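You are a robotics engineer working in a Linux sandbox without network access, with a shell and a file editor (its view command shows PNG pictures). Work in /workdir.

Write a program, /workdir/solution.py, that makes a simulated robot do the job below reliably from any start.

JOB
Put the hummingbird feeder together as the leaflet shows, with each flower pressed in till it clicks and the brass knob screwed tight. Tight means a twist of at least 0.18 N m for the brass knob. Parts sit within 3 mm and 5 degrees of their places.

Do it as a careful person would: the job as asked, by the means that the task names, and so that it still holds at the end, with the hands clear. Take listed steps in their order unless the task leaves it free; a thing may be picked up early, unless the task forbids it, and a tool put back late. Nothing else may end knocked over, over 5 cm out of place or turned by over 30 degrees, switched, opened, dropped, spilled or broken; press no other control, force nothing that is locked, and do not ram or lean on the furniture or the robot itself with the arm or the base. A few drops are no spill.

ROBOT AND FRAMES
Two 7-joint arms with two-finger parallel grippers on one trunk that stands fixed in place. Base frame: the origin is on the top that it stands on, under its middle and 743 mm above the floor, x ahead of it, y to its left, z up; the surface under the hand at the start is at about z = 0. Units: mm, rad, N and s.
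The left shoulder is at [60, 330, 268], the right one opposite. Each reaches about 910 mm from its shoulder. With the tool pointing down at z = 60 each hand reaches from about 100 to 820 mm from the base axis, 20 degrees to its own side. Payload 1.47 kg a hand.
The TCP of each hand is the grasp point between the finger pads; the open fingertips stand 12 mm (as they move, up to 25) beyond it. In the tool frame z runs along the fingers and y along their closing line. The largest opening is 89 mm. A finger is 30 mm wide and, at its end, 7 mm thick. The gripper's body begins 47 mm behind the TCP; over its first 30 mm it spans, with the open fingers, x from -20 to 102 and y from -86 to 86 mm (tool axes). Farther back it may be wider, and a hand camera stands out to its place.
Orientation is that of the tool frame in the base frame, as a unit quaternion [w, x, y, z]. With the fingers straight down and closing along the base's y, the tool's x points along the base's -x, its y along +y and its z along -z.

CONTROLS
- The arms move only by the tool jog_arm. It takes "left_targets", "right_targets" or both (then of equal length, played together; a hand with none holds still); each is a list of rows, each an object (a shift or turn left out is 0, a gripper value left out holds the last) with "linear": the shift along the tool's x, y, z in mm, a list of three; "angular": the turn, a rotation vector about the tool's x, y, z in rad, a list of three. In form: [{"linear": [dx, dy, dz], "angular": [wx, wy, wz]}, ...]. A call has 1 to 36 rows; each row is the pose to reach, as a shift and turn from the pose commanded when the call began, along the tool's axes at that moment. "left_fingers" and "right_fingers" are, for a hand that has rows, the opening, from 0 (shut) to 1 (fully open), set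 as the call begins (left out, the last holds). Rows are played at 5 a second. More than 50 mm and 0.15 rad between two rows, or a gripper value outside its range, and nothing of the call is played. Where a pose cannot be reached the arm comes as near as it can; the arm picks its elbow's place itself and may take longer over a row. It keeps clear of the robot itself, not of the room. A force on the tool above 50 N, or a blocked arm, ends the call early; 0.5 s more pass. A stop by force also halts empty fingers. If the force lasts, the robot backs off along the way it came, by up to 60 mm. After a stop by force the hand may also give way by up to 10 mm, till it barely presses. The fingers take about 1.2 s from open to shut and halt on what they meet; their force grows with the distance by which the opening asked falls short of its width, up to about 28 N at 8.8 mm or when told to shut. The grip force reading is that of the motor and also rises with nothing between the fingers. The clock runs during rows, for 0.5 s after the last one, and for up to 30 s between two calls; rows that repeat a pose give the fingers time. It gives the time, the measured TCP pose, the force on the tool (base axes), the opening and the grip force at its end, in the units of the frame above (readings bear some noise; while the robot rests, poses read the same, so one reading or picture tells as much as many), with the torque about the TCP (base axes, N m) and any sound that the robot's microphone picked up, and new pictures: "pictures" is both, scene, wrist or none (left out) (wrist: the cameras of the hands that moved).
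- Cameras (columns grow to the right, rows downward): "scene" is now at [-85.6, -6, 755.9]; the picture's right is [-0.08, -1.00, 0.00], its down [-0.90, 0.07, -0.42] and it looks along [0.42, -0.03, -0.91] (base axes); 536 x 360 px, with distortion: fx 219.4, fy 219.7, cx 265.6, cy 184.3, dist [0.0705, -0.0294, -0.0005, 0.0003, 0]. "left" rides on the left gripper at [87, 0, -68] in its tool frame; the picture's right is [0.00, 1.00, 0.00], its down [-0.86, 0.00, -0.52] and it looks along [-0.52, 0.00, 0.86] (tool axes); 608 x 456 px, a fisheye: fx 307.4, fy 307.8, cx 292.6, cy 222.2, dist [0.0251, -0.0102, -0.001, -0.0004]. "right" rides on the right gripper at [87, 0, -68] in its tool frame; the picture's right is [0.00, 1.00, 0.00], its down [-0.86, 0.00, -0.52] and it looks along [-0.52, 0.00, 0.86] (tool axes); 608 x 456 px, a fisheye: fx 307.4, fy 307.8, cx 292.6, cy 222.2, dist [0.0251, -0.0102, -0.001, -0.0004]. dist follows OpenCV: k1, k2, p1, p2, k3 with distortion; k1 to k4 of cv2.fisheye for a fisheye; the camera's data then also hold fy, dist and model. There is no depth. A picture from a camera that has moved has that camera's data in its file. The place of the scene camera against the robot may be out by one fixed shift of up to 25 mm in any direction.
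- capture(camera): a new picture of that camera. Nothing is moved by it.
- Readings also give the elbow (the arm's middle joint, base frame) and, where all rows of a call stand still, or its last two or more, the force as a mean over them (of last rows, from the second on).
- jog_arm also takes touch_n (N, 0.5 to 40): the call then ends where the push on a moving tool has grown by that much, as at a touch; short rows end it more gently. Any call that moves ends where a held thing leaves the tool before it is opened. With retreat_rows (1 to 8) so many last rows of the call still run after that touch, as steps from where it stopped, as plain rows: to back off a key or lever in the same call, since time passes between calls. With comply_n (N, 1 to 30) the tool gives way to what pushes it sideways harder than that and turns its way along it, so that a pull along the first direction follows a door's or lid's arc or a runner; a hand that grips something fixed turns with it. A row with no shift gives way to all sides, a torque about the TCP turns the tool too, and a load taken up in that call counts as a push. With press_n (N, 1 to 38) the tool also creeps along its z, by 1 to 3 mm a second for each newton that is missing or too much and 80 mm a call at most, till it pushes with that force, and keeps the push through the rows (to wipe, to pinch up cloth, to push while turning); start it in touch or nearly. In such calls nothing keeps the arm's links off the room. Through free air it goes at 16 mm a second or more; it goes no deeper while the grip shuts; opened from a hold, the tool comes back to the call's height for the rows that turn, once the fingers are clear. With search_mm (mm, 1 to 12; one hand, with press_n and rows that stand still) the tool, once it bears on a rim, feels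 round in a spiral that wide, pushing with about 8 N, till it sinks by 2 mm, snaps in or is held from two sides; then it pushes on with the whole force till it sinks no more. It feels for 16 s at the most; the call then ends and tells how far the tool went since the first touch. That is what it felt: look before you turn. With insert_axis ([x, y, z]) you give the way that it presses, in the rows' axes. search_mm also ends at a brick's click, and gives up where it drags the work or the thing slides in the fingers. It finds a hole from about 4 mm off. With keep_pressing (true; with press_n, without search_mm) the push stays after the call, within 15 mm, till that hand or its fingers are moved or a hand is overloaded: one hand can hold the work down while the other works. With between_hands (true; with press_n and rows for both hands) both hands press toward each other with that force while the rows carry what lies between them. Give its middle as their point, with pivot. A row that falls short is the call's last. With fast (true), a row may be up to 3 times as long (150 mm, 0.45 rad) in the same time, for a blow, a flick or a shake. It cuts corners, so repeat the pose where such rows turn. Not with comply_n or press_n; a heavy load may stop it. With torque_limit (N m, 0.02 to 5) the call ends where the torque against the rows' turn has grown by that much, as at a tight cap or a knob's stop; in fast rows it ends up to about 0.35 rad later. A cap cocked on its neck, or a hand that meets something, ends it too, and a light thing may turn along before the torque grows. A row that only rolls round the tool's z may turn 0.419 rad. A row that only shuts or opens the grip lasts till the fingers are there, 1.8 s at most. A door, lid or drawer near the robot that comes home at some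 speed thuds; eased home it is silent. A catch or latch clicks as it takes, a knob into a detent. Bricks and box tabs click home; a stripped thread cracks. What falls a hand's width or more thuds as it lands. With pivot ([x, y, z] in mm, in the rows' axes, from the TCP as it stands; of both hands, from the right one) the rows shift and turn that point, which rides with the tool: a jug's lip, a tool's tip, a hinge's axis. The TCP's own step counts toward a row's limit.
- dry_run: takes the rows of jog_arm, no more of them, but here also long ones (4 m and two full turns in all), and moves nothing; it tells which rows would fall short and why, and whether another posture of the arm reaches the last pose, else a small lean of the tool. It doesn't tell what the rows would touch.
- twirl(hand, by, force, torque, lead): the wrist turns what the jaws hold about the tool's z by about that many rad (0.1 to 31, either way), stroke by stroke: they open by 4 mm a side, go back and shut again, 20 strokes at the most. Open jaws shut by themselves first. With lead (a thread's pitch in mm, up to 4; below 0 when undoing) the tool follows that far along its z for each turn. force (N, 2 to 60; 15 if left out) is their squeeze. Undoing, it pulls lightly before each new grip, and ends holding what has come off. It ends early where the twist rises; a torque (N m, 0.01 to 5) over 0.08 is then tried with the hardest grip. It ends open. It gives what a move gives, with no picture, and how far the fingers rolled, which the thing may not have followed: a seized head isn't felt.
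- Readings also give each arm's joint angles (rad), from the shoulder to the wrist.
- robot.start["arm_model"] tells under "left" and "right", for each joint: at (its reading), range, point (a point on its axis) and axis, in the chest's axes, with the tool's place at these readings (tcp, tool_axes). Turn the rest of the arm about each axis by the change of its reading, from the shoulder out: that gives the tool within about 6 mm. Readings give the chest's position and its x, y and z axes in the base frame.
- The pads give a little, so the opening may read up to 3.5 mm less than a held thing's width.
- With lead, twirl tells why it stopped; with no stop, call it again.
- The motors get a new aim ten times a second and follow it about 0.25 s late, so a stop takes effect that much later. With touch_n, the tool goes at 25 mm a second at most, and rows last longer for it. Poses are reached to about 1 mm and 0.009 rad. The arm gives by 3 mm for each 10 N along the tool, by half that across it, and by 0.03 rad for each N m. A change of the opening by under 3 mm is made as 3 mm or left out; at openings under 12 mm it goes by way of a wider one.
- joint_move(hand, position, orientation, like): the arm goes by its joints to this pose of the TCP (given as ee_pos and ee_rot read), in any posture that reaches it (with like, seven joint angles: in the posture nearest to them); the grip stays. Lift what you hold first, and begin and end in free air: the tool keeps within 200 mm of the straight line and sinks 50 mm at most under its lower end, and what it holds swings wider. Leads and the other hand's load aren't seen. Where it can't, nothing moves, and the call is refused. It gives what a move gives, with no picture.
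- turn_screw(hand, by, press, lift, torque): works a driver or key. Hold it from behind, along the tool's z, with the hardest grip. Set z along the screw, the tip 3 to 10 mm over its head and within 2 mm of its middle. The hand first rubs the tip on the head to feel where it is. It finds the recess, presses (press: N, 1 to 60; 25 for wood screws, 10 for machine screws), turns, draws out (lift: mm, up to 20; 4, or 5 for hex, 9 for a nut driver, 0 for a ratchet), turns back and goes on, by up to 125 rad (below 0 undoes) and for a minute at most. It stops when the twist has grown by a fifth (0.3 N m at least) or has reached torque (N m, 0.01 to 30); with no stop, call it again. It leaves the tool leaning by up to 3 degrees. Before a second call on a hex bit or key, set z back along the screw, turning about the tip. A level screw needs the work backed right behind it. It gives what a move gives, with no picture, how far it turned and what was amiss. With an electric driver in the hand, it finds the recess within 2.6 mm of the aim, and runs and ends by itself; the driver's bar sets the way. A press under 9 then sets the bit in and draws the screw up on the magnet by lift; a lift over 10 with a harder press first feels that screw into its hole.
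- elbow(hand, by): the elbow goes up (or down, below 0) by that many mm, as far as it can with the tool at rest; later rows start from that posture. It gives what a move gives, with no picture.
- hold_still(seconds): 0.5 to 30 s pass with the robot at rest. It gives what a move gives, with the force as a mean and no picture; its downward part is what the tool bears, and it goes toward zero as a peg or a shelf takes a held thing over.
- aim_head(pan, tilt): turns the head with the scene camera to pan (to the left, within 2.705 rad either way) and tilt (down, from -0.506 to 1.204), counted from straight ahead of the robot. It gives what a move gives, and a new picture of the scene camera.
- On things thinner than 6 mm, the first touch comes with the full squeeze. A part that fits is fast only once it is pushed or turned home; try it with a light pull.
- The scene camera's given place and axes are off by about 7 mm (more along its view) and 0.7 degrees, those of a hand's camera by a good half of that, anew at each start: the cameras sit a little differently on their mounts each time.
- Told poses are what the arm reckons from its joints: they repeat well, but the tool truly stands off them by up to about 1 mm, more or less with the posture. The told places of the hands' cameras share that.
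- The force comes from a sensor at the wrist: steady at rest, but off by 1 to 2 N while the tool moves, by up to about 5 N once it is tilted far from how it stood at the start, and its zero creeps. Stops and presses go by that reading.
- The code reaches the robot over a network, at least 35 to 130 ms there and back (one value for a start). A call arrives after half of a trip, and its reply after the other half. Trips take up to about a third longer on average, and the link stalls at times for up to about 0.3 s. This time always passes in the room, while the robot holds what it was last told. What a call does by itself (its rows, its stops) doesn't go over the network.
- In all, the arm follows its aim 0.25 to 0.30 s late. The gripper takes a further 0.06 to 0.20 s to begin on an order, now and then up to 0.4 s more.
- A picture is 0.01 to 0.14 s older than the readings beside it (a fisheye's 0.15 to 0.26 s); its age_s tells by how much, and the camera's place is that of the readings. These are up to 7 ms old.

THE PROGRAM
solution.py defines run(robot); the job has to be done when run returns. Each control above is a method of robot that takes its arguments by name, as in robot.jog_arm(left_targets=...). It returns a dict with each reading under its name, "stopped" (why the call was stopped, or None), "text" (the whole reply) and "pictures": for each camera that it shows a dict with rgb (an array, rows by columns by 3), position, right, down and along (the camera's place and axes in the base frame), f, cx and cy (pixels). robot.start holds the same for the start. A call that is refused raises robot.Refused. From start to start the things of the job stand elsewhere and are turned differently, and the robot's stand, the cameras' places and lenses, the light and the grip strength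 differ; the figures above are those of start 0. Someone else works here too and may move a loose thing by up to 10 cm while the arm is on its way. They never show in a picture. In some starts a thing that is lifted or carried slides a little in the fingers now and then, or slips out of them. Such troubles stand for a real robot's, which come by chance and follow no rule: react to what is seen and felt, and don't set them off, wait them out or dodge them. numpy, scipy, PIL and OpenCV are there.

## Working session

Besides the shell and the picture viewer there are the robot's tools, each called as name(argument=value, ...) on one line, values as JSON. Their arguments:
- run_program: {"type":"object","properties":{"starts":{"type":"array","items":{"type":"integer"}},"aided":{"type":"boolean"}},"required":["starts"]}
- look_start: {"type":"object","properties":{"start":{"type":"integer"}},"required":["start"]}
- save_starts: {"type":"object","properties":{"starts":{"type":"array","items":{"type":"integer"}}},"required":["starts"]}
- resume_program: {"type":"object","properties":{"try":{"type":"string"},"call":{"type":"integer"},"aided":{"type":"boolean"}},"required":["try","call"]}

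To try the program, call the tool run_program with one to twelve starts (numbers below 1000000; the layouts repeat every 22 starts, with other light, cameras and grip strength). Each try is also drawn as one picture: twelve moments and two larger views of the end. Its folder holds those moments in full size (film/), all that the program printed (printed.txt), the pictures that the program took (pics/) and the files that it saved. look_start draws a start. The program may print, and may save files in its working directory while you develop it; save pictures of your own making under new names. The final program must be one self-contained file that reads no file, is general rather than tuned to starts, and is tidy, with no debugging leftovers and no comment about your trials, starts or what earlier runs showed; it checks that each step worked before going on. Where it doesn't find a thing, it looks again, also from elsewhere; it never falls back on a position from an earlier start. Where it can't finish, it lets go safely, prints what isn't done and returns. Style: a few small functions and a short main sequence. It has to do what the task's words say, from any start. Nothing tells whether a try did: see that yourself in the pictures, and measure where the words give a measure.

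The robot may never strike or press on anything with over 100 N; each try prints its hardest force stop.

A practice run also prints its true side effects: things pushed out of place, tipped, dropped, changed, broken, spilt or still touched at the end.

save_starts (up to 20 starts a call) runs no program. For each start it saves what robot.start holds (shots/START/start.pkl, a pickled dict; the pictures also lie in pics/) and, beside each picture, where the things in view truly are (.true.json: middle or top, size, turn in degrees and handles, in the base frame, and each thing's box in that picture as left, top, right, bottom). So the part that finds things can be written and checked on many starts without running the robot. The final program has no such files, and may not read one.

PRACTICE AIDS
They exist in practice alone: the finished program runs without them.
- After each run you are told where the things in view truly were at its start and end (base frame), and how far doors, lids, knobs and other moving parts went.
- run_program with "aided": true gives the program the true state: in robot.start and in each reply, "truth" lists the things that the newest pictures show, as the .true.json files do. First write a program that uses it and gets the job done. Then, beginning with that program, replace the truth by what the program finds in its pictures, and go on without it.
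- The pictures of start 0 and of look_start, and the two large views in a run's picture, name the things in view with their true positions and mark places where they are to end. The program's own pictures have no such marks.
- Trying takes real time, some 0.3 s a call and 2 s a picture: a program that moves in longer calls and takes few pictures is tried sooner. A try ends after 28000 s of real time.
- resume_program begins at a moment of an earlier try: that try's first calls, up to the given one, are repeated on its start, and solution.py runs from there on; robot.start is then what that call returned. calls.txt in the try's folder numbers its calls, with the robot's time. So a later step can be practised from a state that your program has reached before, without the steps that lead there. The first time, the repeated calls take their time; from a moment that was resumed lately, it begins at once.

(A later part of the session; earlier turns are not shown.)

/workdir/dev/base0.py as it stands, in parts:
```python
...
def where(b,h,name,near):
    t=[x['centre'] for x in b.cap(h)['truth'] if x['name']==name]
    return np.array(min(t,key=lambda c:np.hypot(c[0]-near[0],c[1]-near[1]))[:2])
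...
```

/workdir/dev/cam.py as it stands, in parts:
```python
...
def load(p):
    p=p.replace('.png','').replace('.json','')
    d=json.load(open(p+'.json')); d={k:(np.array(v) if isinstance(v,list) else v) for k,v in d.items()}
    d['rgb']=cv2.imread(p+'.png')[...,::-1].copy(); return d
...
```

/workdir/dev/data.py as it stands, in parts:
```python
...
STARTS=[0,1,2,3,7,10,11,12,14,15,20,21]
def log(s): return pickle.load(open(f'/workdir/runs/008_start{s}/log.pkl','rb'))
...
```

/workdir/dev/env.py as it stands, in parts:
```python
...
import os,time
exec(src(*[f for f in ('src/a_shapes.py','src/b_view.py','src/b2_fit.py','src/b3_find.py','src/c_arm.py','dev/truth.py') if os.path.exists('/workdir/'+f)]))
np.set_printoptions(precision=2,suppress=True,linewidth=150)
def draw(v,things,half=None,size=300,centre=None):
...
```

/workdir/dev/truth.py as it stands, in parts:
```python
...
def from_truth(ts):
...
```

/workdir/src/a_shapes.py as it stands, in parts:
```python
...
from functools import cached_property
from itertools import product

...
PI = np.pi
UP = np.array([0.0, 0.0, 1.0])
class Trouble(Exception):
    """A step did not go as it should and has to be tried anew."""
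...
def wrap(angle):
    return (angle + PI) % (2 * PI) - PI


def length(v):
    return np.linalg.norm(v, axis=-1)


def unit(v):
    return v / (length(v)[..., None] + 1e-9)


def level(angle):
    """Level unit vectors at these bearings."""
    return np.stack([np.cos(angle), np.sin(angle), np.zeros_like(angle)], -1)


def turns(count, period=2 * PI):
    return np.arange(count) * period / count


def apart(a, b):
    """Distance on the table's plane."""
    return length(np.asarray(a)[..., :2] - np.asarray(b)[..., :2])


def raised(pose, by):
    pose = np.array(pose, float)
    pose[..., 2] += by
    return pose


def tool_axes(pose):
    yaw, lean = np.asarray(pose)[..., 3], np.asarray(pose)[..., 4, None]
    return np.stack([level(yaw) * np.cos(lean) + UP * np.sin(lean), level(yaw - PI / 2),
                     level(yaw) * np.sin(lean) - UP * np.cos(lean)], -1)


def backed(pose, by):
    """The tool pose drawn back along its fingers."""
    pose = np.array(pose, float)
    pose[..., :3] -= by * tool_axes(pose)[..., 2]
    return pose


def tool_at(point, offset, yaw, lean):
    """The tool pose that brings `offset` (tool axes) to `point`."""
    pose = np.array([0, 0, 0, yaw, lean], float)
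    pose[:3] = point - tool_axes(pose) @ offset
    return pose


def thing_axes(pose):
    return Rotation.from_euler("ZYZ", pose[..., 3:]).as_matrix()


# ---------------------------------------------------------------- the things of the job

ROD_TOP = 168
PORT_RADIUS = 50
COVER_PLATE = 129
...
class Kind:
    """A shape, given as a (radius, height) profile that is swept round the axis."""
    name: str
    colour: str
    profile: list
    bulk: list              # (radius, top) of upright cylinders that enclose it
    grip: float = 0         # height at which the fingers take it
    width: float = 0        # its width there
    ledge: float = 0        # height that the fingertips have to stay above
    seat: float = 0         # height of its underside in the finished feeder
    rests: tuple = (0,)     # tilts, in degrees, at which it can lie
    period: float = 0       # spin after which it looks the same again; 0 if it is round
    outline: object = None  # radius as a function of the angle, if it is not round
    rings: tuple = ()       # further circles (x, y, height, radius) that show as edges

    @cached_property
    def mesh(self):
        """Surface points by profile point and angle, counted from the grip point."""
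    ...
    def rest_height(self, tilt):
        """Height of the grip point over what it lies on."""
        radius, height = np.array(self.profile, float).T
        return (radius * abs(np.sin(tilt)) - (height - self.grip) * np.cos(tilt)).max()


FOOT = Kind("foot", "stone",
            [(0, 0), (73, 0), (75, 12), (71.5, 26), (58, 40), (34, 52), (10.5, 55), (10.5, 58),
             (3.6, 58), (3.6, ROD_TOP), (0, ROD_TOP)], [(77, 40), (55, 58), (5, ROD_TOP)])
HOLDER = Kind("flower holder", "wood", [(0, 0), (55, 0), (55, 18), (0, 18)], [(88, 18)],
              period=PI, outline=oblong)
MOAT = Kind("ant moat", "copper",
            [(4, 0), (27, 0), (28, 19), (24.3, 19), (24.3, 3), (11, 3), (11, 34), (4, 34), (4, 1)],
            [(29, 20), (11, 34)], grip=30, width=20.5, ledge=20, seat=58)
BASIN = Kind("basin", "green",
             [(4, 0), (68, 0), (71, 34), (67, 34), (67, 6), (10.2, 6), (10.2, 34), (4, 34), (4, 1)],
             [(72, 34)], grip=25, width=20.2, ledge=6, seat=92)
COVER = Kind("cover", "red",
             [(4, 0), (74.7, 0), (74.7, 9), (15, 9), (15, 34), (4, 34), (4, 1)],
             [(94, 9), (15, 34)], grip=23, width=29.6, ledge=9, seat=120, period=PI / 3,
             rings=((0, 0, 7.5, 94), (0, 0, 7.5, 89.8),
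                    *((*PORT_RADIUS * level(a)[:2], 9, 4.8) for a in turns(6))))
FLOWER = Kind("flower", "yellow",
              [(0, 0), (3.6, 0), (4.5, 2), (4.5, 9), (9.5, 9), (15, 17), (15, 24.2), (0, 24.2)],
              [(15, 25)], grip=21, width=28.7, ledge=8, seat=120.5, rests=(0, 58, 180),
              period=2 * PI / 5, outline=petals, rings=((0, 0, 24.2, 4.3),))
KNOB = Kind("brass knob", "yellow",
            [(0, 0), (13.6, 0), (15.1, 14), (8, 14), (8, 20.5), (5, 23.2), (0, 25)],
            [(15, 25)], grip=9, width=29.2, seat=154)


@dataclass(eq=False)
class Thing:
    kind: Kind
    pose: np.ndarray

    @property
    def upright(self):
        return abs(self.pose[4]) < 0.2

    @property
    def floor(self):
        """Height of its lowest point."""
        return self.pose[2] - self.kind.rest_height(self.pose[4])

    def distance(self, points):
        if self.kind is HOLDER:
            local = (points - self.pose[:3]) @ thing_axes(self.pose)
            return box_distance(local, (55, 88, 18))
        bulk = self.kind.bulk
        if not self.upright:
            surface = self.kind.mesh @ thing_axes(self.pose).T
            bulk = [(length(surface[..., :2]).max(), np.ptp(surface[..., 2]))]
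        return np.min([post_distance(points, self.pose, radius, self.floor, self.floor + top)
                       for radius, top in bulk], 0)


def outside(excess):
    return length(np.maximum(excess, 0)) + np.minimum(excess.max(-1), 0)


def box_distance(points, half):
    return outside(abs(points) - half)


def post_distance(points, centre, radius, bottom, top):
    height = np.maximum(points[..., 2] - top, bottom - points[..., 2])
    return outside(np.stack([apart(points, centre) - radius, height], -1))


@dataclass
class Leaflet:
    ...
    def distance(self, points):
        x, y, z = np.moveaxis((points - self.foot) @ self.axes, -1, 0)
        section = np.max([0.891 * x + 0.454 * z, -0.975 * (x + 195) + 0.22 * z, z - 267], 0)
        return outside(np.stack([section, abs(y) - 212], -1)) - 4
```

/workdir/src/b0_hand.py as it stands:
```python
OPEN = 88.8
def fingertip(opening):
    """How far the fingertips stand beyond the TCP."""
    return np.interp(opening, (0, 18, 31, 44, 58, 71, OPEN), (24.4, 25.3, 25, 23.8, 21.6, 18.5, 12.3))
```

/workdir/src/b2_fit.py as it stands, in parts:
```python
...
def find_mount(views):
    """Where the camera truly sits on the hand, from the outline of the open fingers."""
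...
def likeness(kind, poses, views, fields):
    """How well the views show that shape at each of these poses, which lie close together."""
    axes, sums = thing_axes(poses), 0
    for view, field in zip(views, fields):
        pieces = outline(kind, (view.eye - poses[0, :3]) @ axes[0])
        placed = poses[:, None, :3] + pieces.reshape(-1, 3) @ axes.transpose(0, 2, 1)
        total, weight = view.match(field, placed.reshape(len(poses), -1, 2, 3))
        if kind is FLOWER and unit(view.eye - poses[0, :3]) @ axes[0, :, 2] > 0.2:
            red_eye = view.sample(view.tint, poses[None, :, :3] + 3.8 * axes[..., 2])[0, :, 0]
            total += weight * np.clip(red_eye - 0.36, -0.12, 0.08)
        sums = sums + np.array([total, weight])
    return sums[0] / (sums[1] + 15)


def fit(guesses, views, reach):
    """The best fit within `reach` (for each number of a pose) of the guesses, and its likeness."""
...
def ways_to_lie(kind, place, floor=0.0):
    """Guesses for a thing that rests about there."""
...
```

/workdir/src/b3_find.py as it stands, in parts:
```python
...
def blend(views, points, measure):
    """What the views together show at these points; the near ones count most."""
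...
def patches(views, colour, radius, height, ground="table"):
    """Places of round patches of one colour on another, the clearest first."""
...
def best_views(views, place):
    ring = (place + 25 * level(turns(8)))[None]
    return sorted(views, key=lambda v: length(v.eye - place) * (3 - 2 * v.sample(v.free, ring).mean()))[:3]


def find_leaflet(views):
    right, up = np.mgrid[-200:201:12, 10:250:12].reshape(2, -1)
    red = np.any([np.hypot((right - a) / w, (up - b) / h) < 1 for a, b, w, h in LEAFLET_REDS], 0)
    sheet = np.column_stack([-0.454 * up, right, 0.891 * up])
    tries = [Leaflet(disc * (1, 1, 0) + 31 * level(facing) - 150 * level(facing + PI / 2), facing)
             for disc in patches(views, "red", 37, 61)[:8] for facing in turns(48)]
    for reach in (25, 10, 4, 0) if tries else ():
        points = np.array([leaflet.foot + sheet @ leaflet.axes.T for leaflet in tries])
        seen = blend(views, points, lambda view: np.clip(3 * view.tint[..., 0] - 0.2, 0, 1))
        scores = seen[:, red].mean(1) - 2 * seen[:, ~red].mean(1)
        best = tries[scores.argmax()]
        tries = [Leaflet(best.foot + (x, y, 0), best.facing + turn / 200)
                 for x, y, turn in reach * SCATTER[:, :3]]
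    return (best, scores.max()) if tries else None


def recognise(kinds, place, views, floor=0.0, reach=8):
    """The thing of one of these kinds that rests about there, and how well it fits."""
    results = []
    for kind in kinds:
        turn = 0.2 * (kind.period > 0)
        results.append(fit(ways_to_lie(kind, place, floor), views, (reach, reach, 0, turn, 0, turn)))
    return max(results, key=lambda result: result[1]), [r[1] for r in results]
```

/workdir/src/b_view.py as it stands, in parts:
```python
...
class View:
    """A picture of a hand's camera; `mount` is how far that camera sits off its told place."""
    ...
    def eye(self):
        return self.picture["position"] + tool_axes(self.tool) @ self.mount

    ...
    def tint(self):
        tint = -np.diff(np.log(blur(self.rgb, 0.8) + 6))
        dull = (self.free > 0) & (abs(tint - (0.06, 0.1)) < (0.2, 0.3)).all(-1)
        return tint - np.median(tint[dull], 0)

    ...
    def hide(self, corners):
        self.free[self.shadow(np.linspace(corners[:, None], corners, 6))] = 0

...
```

```bash
cd /workdir && rm src/b0_hand.py && python3 - <<'E'
s=open('src/a_shapes.py').read()
a=s.index('    def distance(self, points):\n        if self.kind is HOLDER')
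s=s[:a]+'''    @property
    def solids(self):
        if self.kind is HOLDER:
            return [box(self.pose[:3], (55, 88, 18), thing_axes(self.pose))]
        bulk = self.kind.bulk
        if not self.upright:
            surface = self.kind.mesh @ thing_axes(self.pose).T
            bulk = [(length(surface[..., :2]).max(), np.ptp(surface[..., 2]))]
        return [post(self.pose, radius, self.floor, self.floor + top) for radius, top in bulk]


@dataclass
class Leaflet:
    """A tent of card; `foot` is the middle of its printed side's lower edge."""
    foot: np.ndarray
    facing: float

    @property
    def axes(self):
        """Toward the reader, to the reader's right, up."""
        return np.stack([level(self.facing), level(self.facing + PI / 2), UP], -1)

    @property
    def corners(self):
        local = [(x, y, z) for x, z in ((0, 0), (-135, 265), (-195, 0)) for y in (-213, 213)]
        return self.foot + np.array(local) @ self.axes.T

    def solid(self, points):
        x, y, z = np.moveaxis((points - self.foot) @ self.axes, -1, 0)
        section = np.max([0.891 * x + 0.454 * z, -0.975 * (x + 195) + 0.22 * z, z - 267], 0)
        return outside(section, abs(y) - 212) - 4


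'''
s=s.replace('''

# ---------------------------------------------------------------- the things of the job
''','''

# A solid is a function that gives the distance of points from it, below zero inside.

def outside(*excess):
    return np.sqrt(sum(np.maximum(e, 0) ** 2 for e in excess)) + np.minimum(np.max(excess, 0), 0)


def box(centre, half, axes=np.eye(3)):
    return lambda points: outside(*np.moveaxis(abs((points - centre) @ axes) - half, -1, 0))


def post(centre, radius, bottom, top):
    return lambda points: outside(apart(points, centre) - radius,
                                  np.maximum(points[..., 2] - top, bottom - points[..., 2]))


def balls(centres, radii):
    return lambda points: (length(points[..., None, :] - centres) - radii).min(-1)


# ---------------------------------------------------------------- the things of the job
''')
s=s.replace("    ledge: float = 0        # height that the fingertips have to stay above\n","    bite: float = 0         # how far below that the fingertips go\n")
s=s.replace('grip=30, width=20.5, ledge=20','grip=30, width=20.5, bite=7').replace('grip=25, width=20.2, ledge=6','grip=25, width=20.2, bite=11').replace('grip=23, width=29.6, ledge=9','grip=24, width=29.6, bite=9').replace('grip=21, width=28.7, ledge=8','grip=21, width=28.7, bite=8.5').replace('grip=9, width=29.2, seat','grip=9, width=29.2, bite=5.5, seat')
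open('src/a_shapes.py','w').write(s)
s=open('src/b3_find.py').read()
s=s.replace("    return (best, scores.max()) if tries else None\n","    return best if tries and scores.max() > 0.3 else None\n")
s=s[:s.index('def recognise')]+'''def brassy(place, views):
    """Whether the yellow there is the knob's, which is redder than a flower's."""
    ring = (place + 10 * level(turns(12)))[None]
    red, yellow = (np.median(blend(views, ring, lambda view: view.tint[..., i])) for i in (0, 1))
    return red > 0.205 * max(yellow, 0.6)


def recognise(kind, place, views, floor=0.0, reach=8):
    """The thing of that kind that rests about there, and its likeness."""
    turn = 0.2 if kind.period else 0
    return fit(ways_to_lie(kind, place, floor), views, (reach, reach, 0, turn, 0, turn))


def find(views, colour, count, known):
    """Up to `count` things of one colour that stand on the table, apart from the known ones."""
    kind, found = next(kind for kind in KINDS if kind.colour == colour), []
    radius, top = kind.bulk[0]
    for place in patches(views, colour, min(radius, 80), min(top, 30) * 0.75):
        if len(found) < count and all(apart(place, thing.pose) > 0.6 * thing.kind.bulk[0][0] + 14
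                                      for thing in known + found):
            near = best_views(views, place)
            if colour == "yellow":
                kind = KNOB if brassy(place, near) else FLOWER
            thing, score = recognise(kind, place, near, reach=6 + radius / 10)
            if score > 0.17:
                found.append(thing)
    return found


'''
open('src/b3_find.py','w').write(s)
s=open('src/a_shapes.py').read()
s=s.replace("seat=154)\n","seat=154)\nKINDS = (FOOT, HOLDER, COVER, BASIN, MOAT, FLOWER, KNOB)\n")
open('src/a_shapes.py','w').write(s)
s=open('src/b2_fit.py').read()
s=s.replace("3.8 * axes","3.2 * axes")
open('src/b2_fit.py','w').write(s)
E
cat > src/c_arm.py <<'E'
# ---------------------------------------------------------------- the arms

WRIST_REACH = (112, 628)
MAST = [box((0, 0, 90), (72, 28, 20)), post((0, 0), 48, 0, 80), post((-10, 0), 38, 0, 800)]


def hand_balls(opening):
    """Balls (x, y, z, radius) in tool axes that fill the fingers, the hand and its camera."""
    y, tip = opening / 2, fingertip(opening)
    half = [(x, y + r, tip - back, r) for x in (-11.5, -4, 4, 11.5)
            for back, r in ((3.5, 3.5), (13, 4), (23, 4.5), (34, 5))]
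    half += [(0, y + 8, tip - 28, 8), (0, y + 12, tip - 48, 14), (0, y + 27, -62, 16),
             (0, 28, -70, 24), (0, 20, -115, 38)]
    middle = [(0, 0, -70, 24), (90, 0, -72, 24), (60, 0, -105, 14), (-42, 0, -105, 22),
              (0, 0, -165, 45), (0, 0, -215, 45), (0, 0, -255, 48)]
    return np.vstack([half, np.array(half) * (1, -1, 1, 1), middle])


def steps_between(poses, step, turn):
    """How many rows a stretch takes, given evenly spaced poses along it."""
    change = np.diff(poses, axis=0) * (len(poses) - 1)
    return int(np.ceil(max(length(change[:, :3]).max() / step, length(change[:, 3:]).max() / turn)))


def line(start, goal, step):
    goal = np.array(goal, float)
    goal[3] = start[3] + wrap(goal[3] - start[3])
    return list(np.linspace(start, goal, max(steps_between([start, goal], step, 0.13), 1) + 1)[1:])


class Arm:
    """One arm with its hand. Polar poses are (radius, bearing, z, yaw from the bearing, lean)."""

    def __init__(self, robot, name, side):
        self.robot, self.name, self.side = robot, name, side
        self.shoulder = np.array([60.0, 330 * side, 268])
        self.reading = robot.start
        self.mount = None
        self.grip = None

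    @property
    def pose(self):
        turn = Rotation.from_quat(np.roll(self.reading[self.name + "_ee_rot"], -1))
        yaw, pitch, _ = turn.as_euler("ZYX")
        return np.array([*self.reading[self.name + "_ee_pos"], yaw, -pitch])

    @property
    def opening(self):
        return self.reading[self.name + "_width"]

    @property
    def solids(self):
        pose = self.pose
        hand = np.array([(0, 0, -30), (60, 0, -80), (0, 0, -110), (0, 0, -180), (0, 0, -240)])
        centres = np.vstack([pose[:3] + hand @ tool_axes(pose).T, self.forearm(pose[None])[1][0]])
        return [balls(centres, 75), post(self.shoulder, 70, 0, 330), post(self.shoulder, 125, 200, 620)]

    def to_polar(self, pose):
        x, y = np.moveaxis(pose[..., :2] - self.shoulder[:2], -1, 0)
        bearing = np.arctan2(y, x)
        return np.stack([np.hypot(x, y), bearing, pose[..., 2], wrap(pose[..., 3] - bearing),
                         pose[..., 4]], -1)

    def from_polar(self, polar):
        pose = np.array(polar, float)
        pose[..., 3] += pose[..., 1]
        pose[..., :2] = (self.shoulder + pose[..., :1] * level(pose[..., 1]))[..., :2]
        return pose

    def wound_polar(self):
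        """The present polar pose, with the yaw counted the way the wrist is really wound."""
        polar, wrist = self.to_polar(self.pose), self.side * self.reading[self.name + "_joint angles"][6]
        polar[3] = wrist + wrap(polar[3] - wrist)
        return polar

    def forearm(self, poses):
        """How far each pose is within reach, and points along the forearm."""
        along = tool_axes(poses)[..., 2]
        flange = poses[:, :3] - 247 * along
        inward = (self.shoulder - flange) * (1, 1, 0)
        wrist = flange + 76 * unit(inward - along * (inward * along).sum(-1, keepdims=True))
        span, way = length(wrist - self.shoulder)[:, None], unit(wrist - self.shoulder)
        ahead = np.clip((span ** 2 + 298 ** 2 - 351 ** 2) / (2 * span), -298, 298)
        across = unit(np.cross(np.cross(inward, UP), way))
        elbow = self.shoulder + ahead * way - np.sqrt(298 ** 2 - ahead ** 2) * across
        spare = np.minimum(span - WRIST_REACH[0], WRIST_REACH[1] - span)[:, 0]
        return spare, np.linspace(wrist, elbow, 6, axis=1)

    def gaps(self, poses, shape, solids):
        """For each solid, the table and the arm's reach: the room that is left at each pose."""
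        spare, forearm = self.forearm(poses)
        hand = poses[:, None, :3] + shape[:, :3] @ tool_axes(poses).transpose(0, 2, 1)
        points, radii = np.hstack([hand, forearm]), np.append(shape[:, 3], 6 * [58])
        gaps = [np.where(spare < 0, spare - 20, 8 + spare / 2),
                (points[..., 2] - radii)[:, radii > 20].min(1),
                (post(self.shoulder, 62, 0, 330)(hand) - shape[:, 3]).min(1)]
        for solid in solids:
            if solid(poses[:, :3]).min() < 150 or solid(points[:, -12:]).min() < 100:
                gaps.append((solid(points) - radii).min(1))
        return np.array(gaps)

    def route(self, goal, shape, solids):
        """Rows that go up, swing round the shoulder and come down, clear of the solids."""
        start, goal, options = self.wound_polar(), self.to_polar(goal), []
        heights = sorted({max(start[2], goal[2], height) for height in (0, 170, 250, 310, 360)})
        for height, ring in product(heights, ((0, 900), (210, 560), (300, 380))):
            vias = [np.array([np.clip(p[0], *ring), p[1], height, *p[3:]]) for p in (start, goal)]
            rows = [self.from_polar(start)]
            for a, b in zip([start, *vias], [*vias, goal]):
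                count = steps_between(self.from_polar(np.linspace(a, b, 9)), 46, 0.14)
                rows.extend(self.from_polar(np.linspace(a, b, count + 1)[1:]))
            rows = np.array([*rows, rows[-1]])
            fine = np.linspace(rows[:-1], rows[1:], 2, endpoint=False, axis=1).reshape(-1, 5)
            gap = self.gaps(fine, shape, solids).min(0)
            wanted = np.min([gap[end] + 0.15 * length(fine[:, :3] - fine[end, :3]) - 1
                             for end in (0, -1)], 0)
            lack = max((np.minimum(wanted, 25) - gap).max(), 0)
            options.append((len(rows) + 2 * lack + 20 * max(-gap.min(), 0), list(rows[1:])))
            if lack == 0:
                break
        return min(options, key=lambda option: option[0])[1]

    def rows(self, poses):
        back = Rotation.from_quat(np.roll(self.reading[self.name + "_ee_rot"], -1)).inv()
        return {self.name + "_targets": [
            {"linear": back.apply(pose[:3] - self.reading[self.name + "_ee_pos"]).tolist(),
             "angular": (back * Rotation.from_matrix(tool_axes(pose))).as_rotvec().tolist()}
            for pose in poses]}

    def reaches(self, *poses):
        """Whether the robot says that it can go through these poses, coming from above."""
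        first = self.to_polar(poses[0])
        above = np.array([380, first[1], 280, first[3], 0])
        way = np.vstack([np.linspace(self.wound_polar(), above, 9)[1:], np.linspace(above, first, 4)[1:]])
        reply = self.robot.dry_run(**self.rows([*self.from_polar(way), *poses[1:]]))
        return "fall short" not in reply["text"]

    def play(self, poses, opening=None, **options):
        """Go through the poses. Only a move with options may stop early; tells whether it did."""
        fingers = {} if opening is None else {self.name + "_fingers": min(opening / OPEN, 1)}
        for first in range(0, len(poses), 36):
            self.reading = self.robot.jog_arm(**self.rows(poses[first:first + 36]), **fingers, **options)
            if self.grip and self.opening < self.grip.kind.width - 5:
                kind, self.grip = self.grip.kind, None
                raise Trouble(f"the {kind.name} slipped out of the fingers")
            if self.reading["stopped"]:
                if not options:
                    raise Trouble(self.reading["stopped"])
                return True
        return False

    def move(self, goal, opening=None):
        self.play(line(self.pose, goal, 35) + [goal], opening)

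    def feel(self, goal, step, force=3):
        """Go straight toward the goal, `step` a row; tells whether something was touched."""
        return self.play(line(self.pose, goal, step), touch_n=force)

    def press(self, force, **options):
        """Push straight down; tells whether something clicked."""
        if abs(self.pose[4]) > 0.05:
            options["insert_axis"] = (-UP @ tool_axes(self.pose)).tolist()
        self.play([self.pose] * (2 if "search_mm" in options else 6), press_n=force, **options)
        return self.clicked

    @property
    def clicked(self):
        return any(row.startswith("heard") and ("snap" in row or "click" in row)
                   for row in self.reading["text"].splitlines())

    def fingers(self, opening):
        self.play([self.pose], opening)

    def look(self):
        picture = self.robot.capture(camera=self.name)["pictures"][self.name]
        return View(picture, self.pose, self.opening, np.zeros(3) if self.mount is None else self.mount)


E
cat > src/d_bench.py <<'E'
# ---------------------------------------------------------------- what is known of the table

STEPS = (MOAT, BASIN, COVER, *6 * [FLOWER], KNOB)
# Polar poses of the left arm from which the table is looked over; the right arm's are mirrored.
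LOOKOUTS = ((560, -0.45, 310, 0, 0.6), (310, -0.7, 305, 0, 0.5), (230, -1.0, 305, 0, 0.3),
            (230, 0.35, 305, 0.9, 0.45), (330, 0.8, 305, 0, 0.5), (380, 0.15, 305, 0, 0.5))
TRAVEL_HEIGHT = 305


class Bench:
    def __init__(self, robot):
        self.arms = [Arm(robot, "left", 1), Arm(robot, "right", -1)]
        self.leaflet = None
        self.loose = []
        self.feeder = []
        self.to_do = list(STEPS)
        self.surveys = 0
        self.stale = True

    def other(self, arm):
        return self.arms[arm is self.arms[0]]

    def walls(self, points):
        """Beyond the shoulders and the outermost things, a wall may stand."""
        across = [thing.pose[1] for thing in self.loose + self.feeder] + [-395, 395]
        return 130 + np.minimum(points[..., 1] - min(across), max(across) - points[..., 1])

    def solids(self, but=()):
        things = [thing for thing in self.loose + self.feeder if thing not in but]
        leaflet = [self.leaflet.solid] if self.leaflet else []
        return [*MAST, self.walls, *leaflet, *(solid for thing in things for solid in thing.solids)]

    def travel(self, arm, goal, opening=None):
        shape = arm.grip.shape if arm.grip else hand_balls(opening or arm.opening)
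        arm.play(arm.route(goal, shape, self.solids() + self.other(arm).solids) + [goal], opening)
        if length(arm.pose[:3] - goal[:3]) > 8:
            raise Trouble(f"the {arm.name} hand did not get where it was sent")

    def park(self, arm, places):
        """Take the arm to its own side, well away from these places."""
        def crowding(poses):
            return np.maximum(430 - np.min([apart(poses, place) for place in places], 0), 0)

        polars = product((380, 300, 220), arm.side * np.arange(0.15, 1.6, 0.2), [TRAVEL_HEIGHT], [0], [0.3])
        poses = arm.from_polar(list(polars))
        poses = poses[arm.gaps(poses, hand_balls(arm.opening), [self.walls]).min(0) > 0]
        best = poses[np.argmin(crowding(poses) + 0.2 * length(poses[:, :3] - arm.pose[:3]))]
        if length(best[:3] - arm.pose[:3]) > 10:
            self.travel(arm, best)

    def look_round(self, arm):
        """Pictures of the arm's half of the table; from other poses each time."""
        self.park(self.other(arm), [(200, 0)])
        change = (0, 0.12, 0, -0.5, -0.1) * np.sin(2 * self.surveys * np.ones(5))
        poses = arm.from_polar((LOOKOUTS + change) * (1, arm.side, 1, arm.side, 1))
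        views = []
        for pose in poses[arm.gaps(poses, hand_balls(OPEN), [self.walls]).min(0) > 0]:
            self.travel(arm, pose, OPEN)
            views.append(arm.look())
        if arm.mount is None:
            arm.mount = find_mount(views)
            for view in views:
                view.mount = arm.mount
        return views

    def survey(self):
        """Look the whole table over and find everything anew."""
        for arm in self.arms:
            if arm.pose[2] < TRAVEL_HEIGHT - 10 and not self.surveys:
                arm.move(raised(arm.pose, TRAVEL_HEIGHT - arm.pose[2]))
        views = [view for arm in self.arms for view in self.look_round(arm)]
        self.surveys += 1
        self.leaflet = find_leaflet(views) or self.leaflet
        if not self.leaflet:
            raise Trouble("the leaflet was not found")
        for view in views:
            view.hide(self.leaflet.corners)
        self.find_feeder(views)
        self.loose = []
        for colour in ("red", "green", "copper", "yellow", "wood"):
            count = sum(kind.colour == colour for kind in (HOLDER, *self.to_do))
            if count:
                self.loose += find(views, colour, count, self.feeder + self.loose)
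        self.stale = len(self.loose) <= len(self.to_do) and self.surveys < 2

    @property
    def top(self):
        """The uppermost part on the rod."""
        return self.feeder[:4][-1]

    def feeder_is_at(self, top):
        shift = top.pose[:2] - self.top.pose[:2]
        for thing in self.feeder:
            thing.pose[:2] += shift
        self.top.pose[3:] = top.pose[3:]

    def find_feeder(self, views):
        if len(self.feeder) < 3:
            found = find(views, "stone", 1, [])
        else:
            kind = self.top.kind
            fits = [recognise(kind, place, best_views(views, place), kind.seat)
                    for place in patches(views, kind.colour, 75, kind.seat + 10)[:1]]
            found = [thing for thing, score in fits if score > 0.17]
        if not found:
            raise Trouble("the feeder's foot was not found")
        self.feeder = self.feeder or found
        self.feeder_is_at(found[0])

    def seats(self, kind):
        """Where the grip point of the next thing of that kind may end."""
        places = self.top.pose[None, :3] * (1, 1, 0) + (kind.seat + kind.grip) * UP
        if kind is FLOWER:
            ports = places + PORT_RADIUS * level(self.top.pose[3] + self.top.pose[5] + turns(6))
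            places = [port for port in ports if all(apart(port, f.pose) > 25 for f in self.feeder[4:])]
        return np.array(places)


E
cat > src/e_plan.py <<'E'
# ---------------------------------------------------------------- choosing how to hold a thing

PLAY = 12               # how much wider than a thing the fingers open
LOOK_BACK = 70          # how far short of a grip the hand stops to look
YAWS = np.linspace(-2.5, 2.5, 21)
NEVER = 1000


@dataclass(eq=False)
class Grip:
    arm: Arm
    kind: Kind
    pose: np.ndarray        # the tool's pose as it takes the thing
    offset: np.ndarray      # the thing's grip point in tool axes
    righted: float          # the tool's lean at which the thing stands upright
    cost: float = 0

    @property
    def shape(self):
        """Balls in tool axes that fill the hand and what it holds."""
        radius = self.kind.bulk[0][0]
        centres = np.vstack([(radius - 13) * level(turns(16)), 0 * UP]) + (13 - self.kind.grip) * UP
        centres = centres @ tool_axes([0, 0, 0, 0, self.righted]) + self.offset
        return np.vstack([np.column_stack([centres, np.full(17, 15)]), hand_balls(self.kind.width)])


def effort(arm, poses, shape, solids, slant):
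    """How tight and awkward each pose is, come to from above or (slant) along the fingers."""
    ways = [backed(poses, by) if slant else raised(poses, by) for by in (0, 25, 50, 75)]
    gaps = arm.gaps(np.vstack(ways), shape, solids).reshape(-1, 4, len(poses)).min(1)
    yaw, lean = abs(arm.to_polar(poses)[:, 3:]).T
    blocked = (gaps.min(0) < 0) | (yaw > 2.75)
    return (np.clip(16 - gaps, 0, 16) ** 2).sum(0) / 8 + yaw ** 2 * (1 + 4 * lean) + NEVER * blocked


def hold_point(thing, lean, righted):
    """Where in the hand the grip point goes, so that the fingertips' lower corners stay clear."""
    kind = thing.kind
    stances = [(lean, min(thing.pose[2] - thing.floor - 1, kind.bite + 3))]
    stances += [(righted, kind.bite)] if abs(righted) < 1.2 else []
    x = -np.clip(25 * np.sin(stances[-1][0]), -8, 8)
    bite = min((room - 15 * abs(np.sin(a)) - x * np.sin(a)) / np.cos(a) for a, room in stances)
    return np.array([x, 0, fingertip(kind.width) - bite]), bite


def grips(bench, thing, solids):
    """The ways to take the thing, the easiest first."""
    heading, tilt = thing.pose[3:5]
    for arm in bench.arms:
        yaws = arm.to_polar(thing.pose)[1] + YAWS
        if thing.upright:
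            ways = [(yaw, lean, lean) for yaw in yaws for lean in (0, 0.25, 0.5, 0.75, -0.25, -0.45)]
        elif tilt > 3:
            ways = [(yaw, lean, lean + PI) for yaw in yaws for lean in (-0.25, 0.01)]
        else:
            ways = [(heading + PI * (side < 0), lean, lean + side * tilt) for side in (1, -1)
                    for lean in (-0.45, -0.25, 0, 0.25, 0.5, 0.75, min(tilt, 1.05))]
        found = []
        for yaw, lean, righted in ways:
            offset, bite = hold_point(thing, lean, righted)
            found.append(Grip(arm, thing.kind, tool_at(thing.pose[:3], offset, yaw, lean), offset,
                              righted, 8 * abs(lean) + 2 * max(5 - bite, 0)))
        poses = np.array([grip.pose for grip in found])
        for grip, cost in zip(found, effort(arm, poses, hand_balls(thing.kind.width + PLAY), solids, True)):
            grip.cost += cost
            if cost < NEVER:
                yield grip


def fittings(bench, grip, but):
    """(cost, tool pose) for the ways to put a thing that is held like this into the feeder."""
    arm, kind = grip.arm, grip.kind
    if abs(grip.righted) > (0.05 if kind in (MOAT, KNOB) else 0.8):
        return []
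    poses = np.array([tool_at(seat, grip.offset, arm.to_polar(np.append(seat, (0, 0)))[1] + yaw, grip.righted)
                      for seat in bench.seats(kind) for yaw in YAWS])
    solids = bench.solids(but + ([] if kind is FLOWER else bench.feeder[:4]))
    costs = effort(arm, poses, hand_balls(kind.width + 8), solids, False) + 25 * abs(grip.righted)
    costs += (abs(apart(poses, arm.shoulder) - 400) / 100) ** 2
    return [(costs[i], poses[i]) for i in np.argsort(costs)[:6] if costs[i] < NEVER]


def direct_plans(bench, thing, but):
    """(cost, grip, goal) for taking the thing straight to its seat, the best first."""
    plans, known = [], {}
    for grip in sorted(grips(bench, thing, bench.solids(but)), key=lambda grip: grip.cost):
        key = (grip.arm, grip.righted)
        if key not in known:
            known[key] = fittings(bench, grip, but)
        plans += [(grip.cost + cost, grip, goal) for cost, goal in known[key]]
        if len(plans) > 60:
            break
    return sorted(plans, key=lambda plan: plan[0])


def free_spots(bench, thing):
    """Places between the shoulders where the thing could be laid down, the roomiest first."""
    spots = np.mgrid[170:561:15, -290:291:15, 10:11].reshape(3, -1).T.astype(float)
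    room = np.min([solid(spots) for solid in bench.solids([thing])], 0) - thing.kind.bulk[0][0]
    room = np.minimum(room, apart(spots, bench.top.pose) - 110)
    merit = np.minimum(room, 70) - 0.05 * apart(spots, (350, bench.top.pose[1] / 3))
    while (room > 15).any():
        spot = spots[np.argmax(np.where(room > 15, merit, -NEVER))]
        room[apart(spots, spot) < 70] = 0
        yield spot * (1, 1, 0)


def relay_plans(bench, thing):
    """(grip, goal, thing as it will lie) for laying it down where, or so that, it is easier to take."""
    kind, solids, tilt = thing.kind, bench.solids([thing]), thing.pose[4]
    holds = sorted(grips(bench, thing, solids), key=lambda grip: grip.cost)
    holds = [grip for arm in bench.arms for grip in [g for g in holds if g.arm is arm][:4]]
    for spot in islice(free_spots(bench, thing), 8):
        plans = []
        for grip in holds:
            lean = 1.08 if tilt > 3 else grip.pose[4]
            point = spot + kind.rest_height(grip.righted - lean) * UP
            yaws = grip.arm.to_polar(np.append(spot, (0, 0)))[1] + YAWS[::2]
            goals = np.array([tool_at(point, grip.offset, yaw, lean) for yaw in yaws])
            costs = grip.cost + effort(grip.arm, goals, hand_balls(kind.width + PLAY), solids, False)
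            plans += [(cost, grip, goal) for cost, goal in zip(costs, goals) if cost < NEVER]
        useful = {}
        for _, grip, goal in sorted(plans, key=lambda plan: plan[0]):
            heading = 0 if thing.upright else goal[3] + PI * (grip.righted < goal[4])
            rest = np.radians(kind.rests[1]) if tilt > 3 else tilt
            laid = Thing(kind, np.array([*spot[:2], kind.rest_height(rest), heading, rest, 0]))
            if heading not in useful:
                useful[heading] = tilt > 3 or bool(direct_plans(bench, laid, [thing]))
            if useful[heading]:
                yield grip, goal, laid


def plan_for(bench, thing):
    """The best plan that the arm can follow: a grip, a goal, and how the thing will lie if the goal
    is on the table."""
    checked = {}

    def possible(arm, pose, before):
        key = (arm, *pose)
        if key not in checked:
            checked[key] = len(checked) < 40 and arm.reaches(before, pose)
        return checked[key]

    direct = direct_plans(bench, thing, [thing])
    easy = [(grip, goal, None) for cost, grip, goal in direct if cost < 90]
    hard = [(grip, goal, None) for cost, grip, goal in direct if cost >= 90]
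    for grip, goal, laid in chain(easy, relay_plans(bench, thing), hard):
        if (possible(grip.arm, grip.pose, backed(grip.pose, LOOK_BACK))
                and possible(grip.arm, goal, raised(goal, 60))):
            return grip, goal, laid
    raise Trouble(f"no way to take the {thing.kind.name} was found")


E
sed -i 's/^from itertools import product/from itertools import chain, islice, product/' src/a_shapes.py
sed -i "s#'src/c_arm.py',#'src/c_arm.py','src/d_bench.py','src/e_plan.py','src/f_task.py',#; s#^np.set_print#SIDE=dict(left=1,right=-1)\nnp.set_print#" dev/env.py
cat > dev/t_plan.py <<'E'
exec(open('/workdir/dev/env.py').read())
def all_truth(s):
    T={}
    for f in glob.glob(f'shots/{s}/pics/*.true.json'):
        j=json.load(open(f));j=j['things'] if isinstance(j,dict) else j
        for t in j:T[str(t['centre'])]=t
    if s in STARTS: T={str(t['centre']):t for e in log(s)['log'][:10] for t in e['truth']}
    return list(T.values())
class R:
    def __init__(s,n): s.start=pickle.load(open(f'shots/{n}/start.pkl','rb'))
    def dry_run(s,**k): return dict(text='')
def bench_of(s):
    T,leaf=from_truth(all_truth(s));b=Bench(R(s));b.leaflet=leaf;b.feeder=[t for t in T if t.kind is FOOT];b.loose=[t for t in T if t.kind is not FOOT]
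    for t in b.loose:
        if .5<t.pose[4]<2:t.pose[:4]={2:(331.5,215,14.5,1.91),10:(428.5,310,14.5,6.2),12:(92.4,-64.7,14.5,5.19)}[s]
    return b
if __name__=='__main__':
  for s in map(int,sys.argv[1:]):
    b=bench_of(s);o='';t0=time.time()
    if not b.feeder: print(s,'no foot');continue
    for k in STEPS:
        c=[t for t in b.loose if t.kind is k]
        if not c:
            o+='[no %s] '%k.name
            if k in(MOAT,BASIN,COVER):b.feeder.append(Thing(k,np.array([*b.seats(k)[0],0,0,0])))
            continue
        t=min(c,key=lambda t:(not t.upright,apart(t.pose,b.top.pose)))
        for n in range(4):
            try:g,goal,laid=plan_for(b,t)
            except Trouble as e:o+='!!FAIL %s %s'%(k.name,t.pose[:2]);b.loose.remove(t);break
            P=g.arm.to_polar(g.pose);Q=g.arm.to_polar(goal);b.loose.remove(t);D=direct_plans(b,t,[t])
            if laid or abs(P[4])>.01 or g.cost>25 or not t.upright: o+='\n   %s%.0f@%d,%d %s r%d y%.1f l%.2f c%.0f/%.0f -> r%d y%.1f l%.2f %s '%(k.name,np.degrees(t.pose[4]),*t.pose[:2],g.arm.name[0],P[0],P[3],P[4],g.cost,D[0][0] if D else -1,Q[0],Q[3],Q[4],'RELAY %s'%laid.pose[:2] if laid else '')
            else:o+='%s%.0f '%(g.arm.name[0],D[0][0])
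            if laid:b.loose.append(laid);t=laid
            else:b.feeder.append(Thing(k,np.array([*(goal[:3]+tool_axes(goal)@g.offset),0,0,0])));break
    print(s,'%.0fs'%(time.time()-t0),o)
E
export OMP_NUM_THREADS=1; (python3 dev/t_plan.py `seq 0 10` > v/1.txt 2>&1 & python3 dev/t_plan.py `seq 11 21` > v/2.txt 2>&1; wait); cat v/1.txt v/2.txt
```

```text
Traceback (most recent call last):
  File "/workdir/dev/t_plan.py", line 33, in <module>
    else:o+='%s%.0f '%(g.arm.name[0],D[0][0])
                                     ~^^^
IndexError: list index out of range
Traceback (most recent call last):
  File "/workdir/dev/t_plan.py", line 33, in <module>
    else:o+='%s%.0f '%(g.arm.name[0],D[0][0])
                                     ~^^^
IndexError: list index out of range
```

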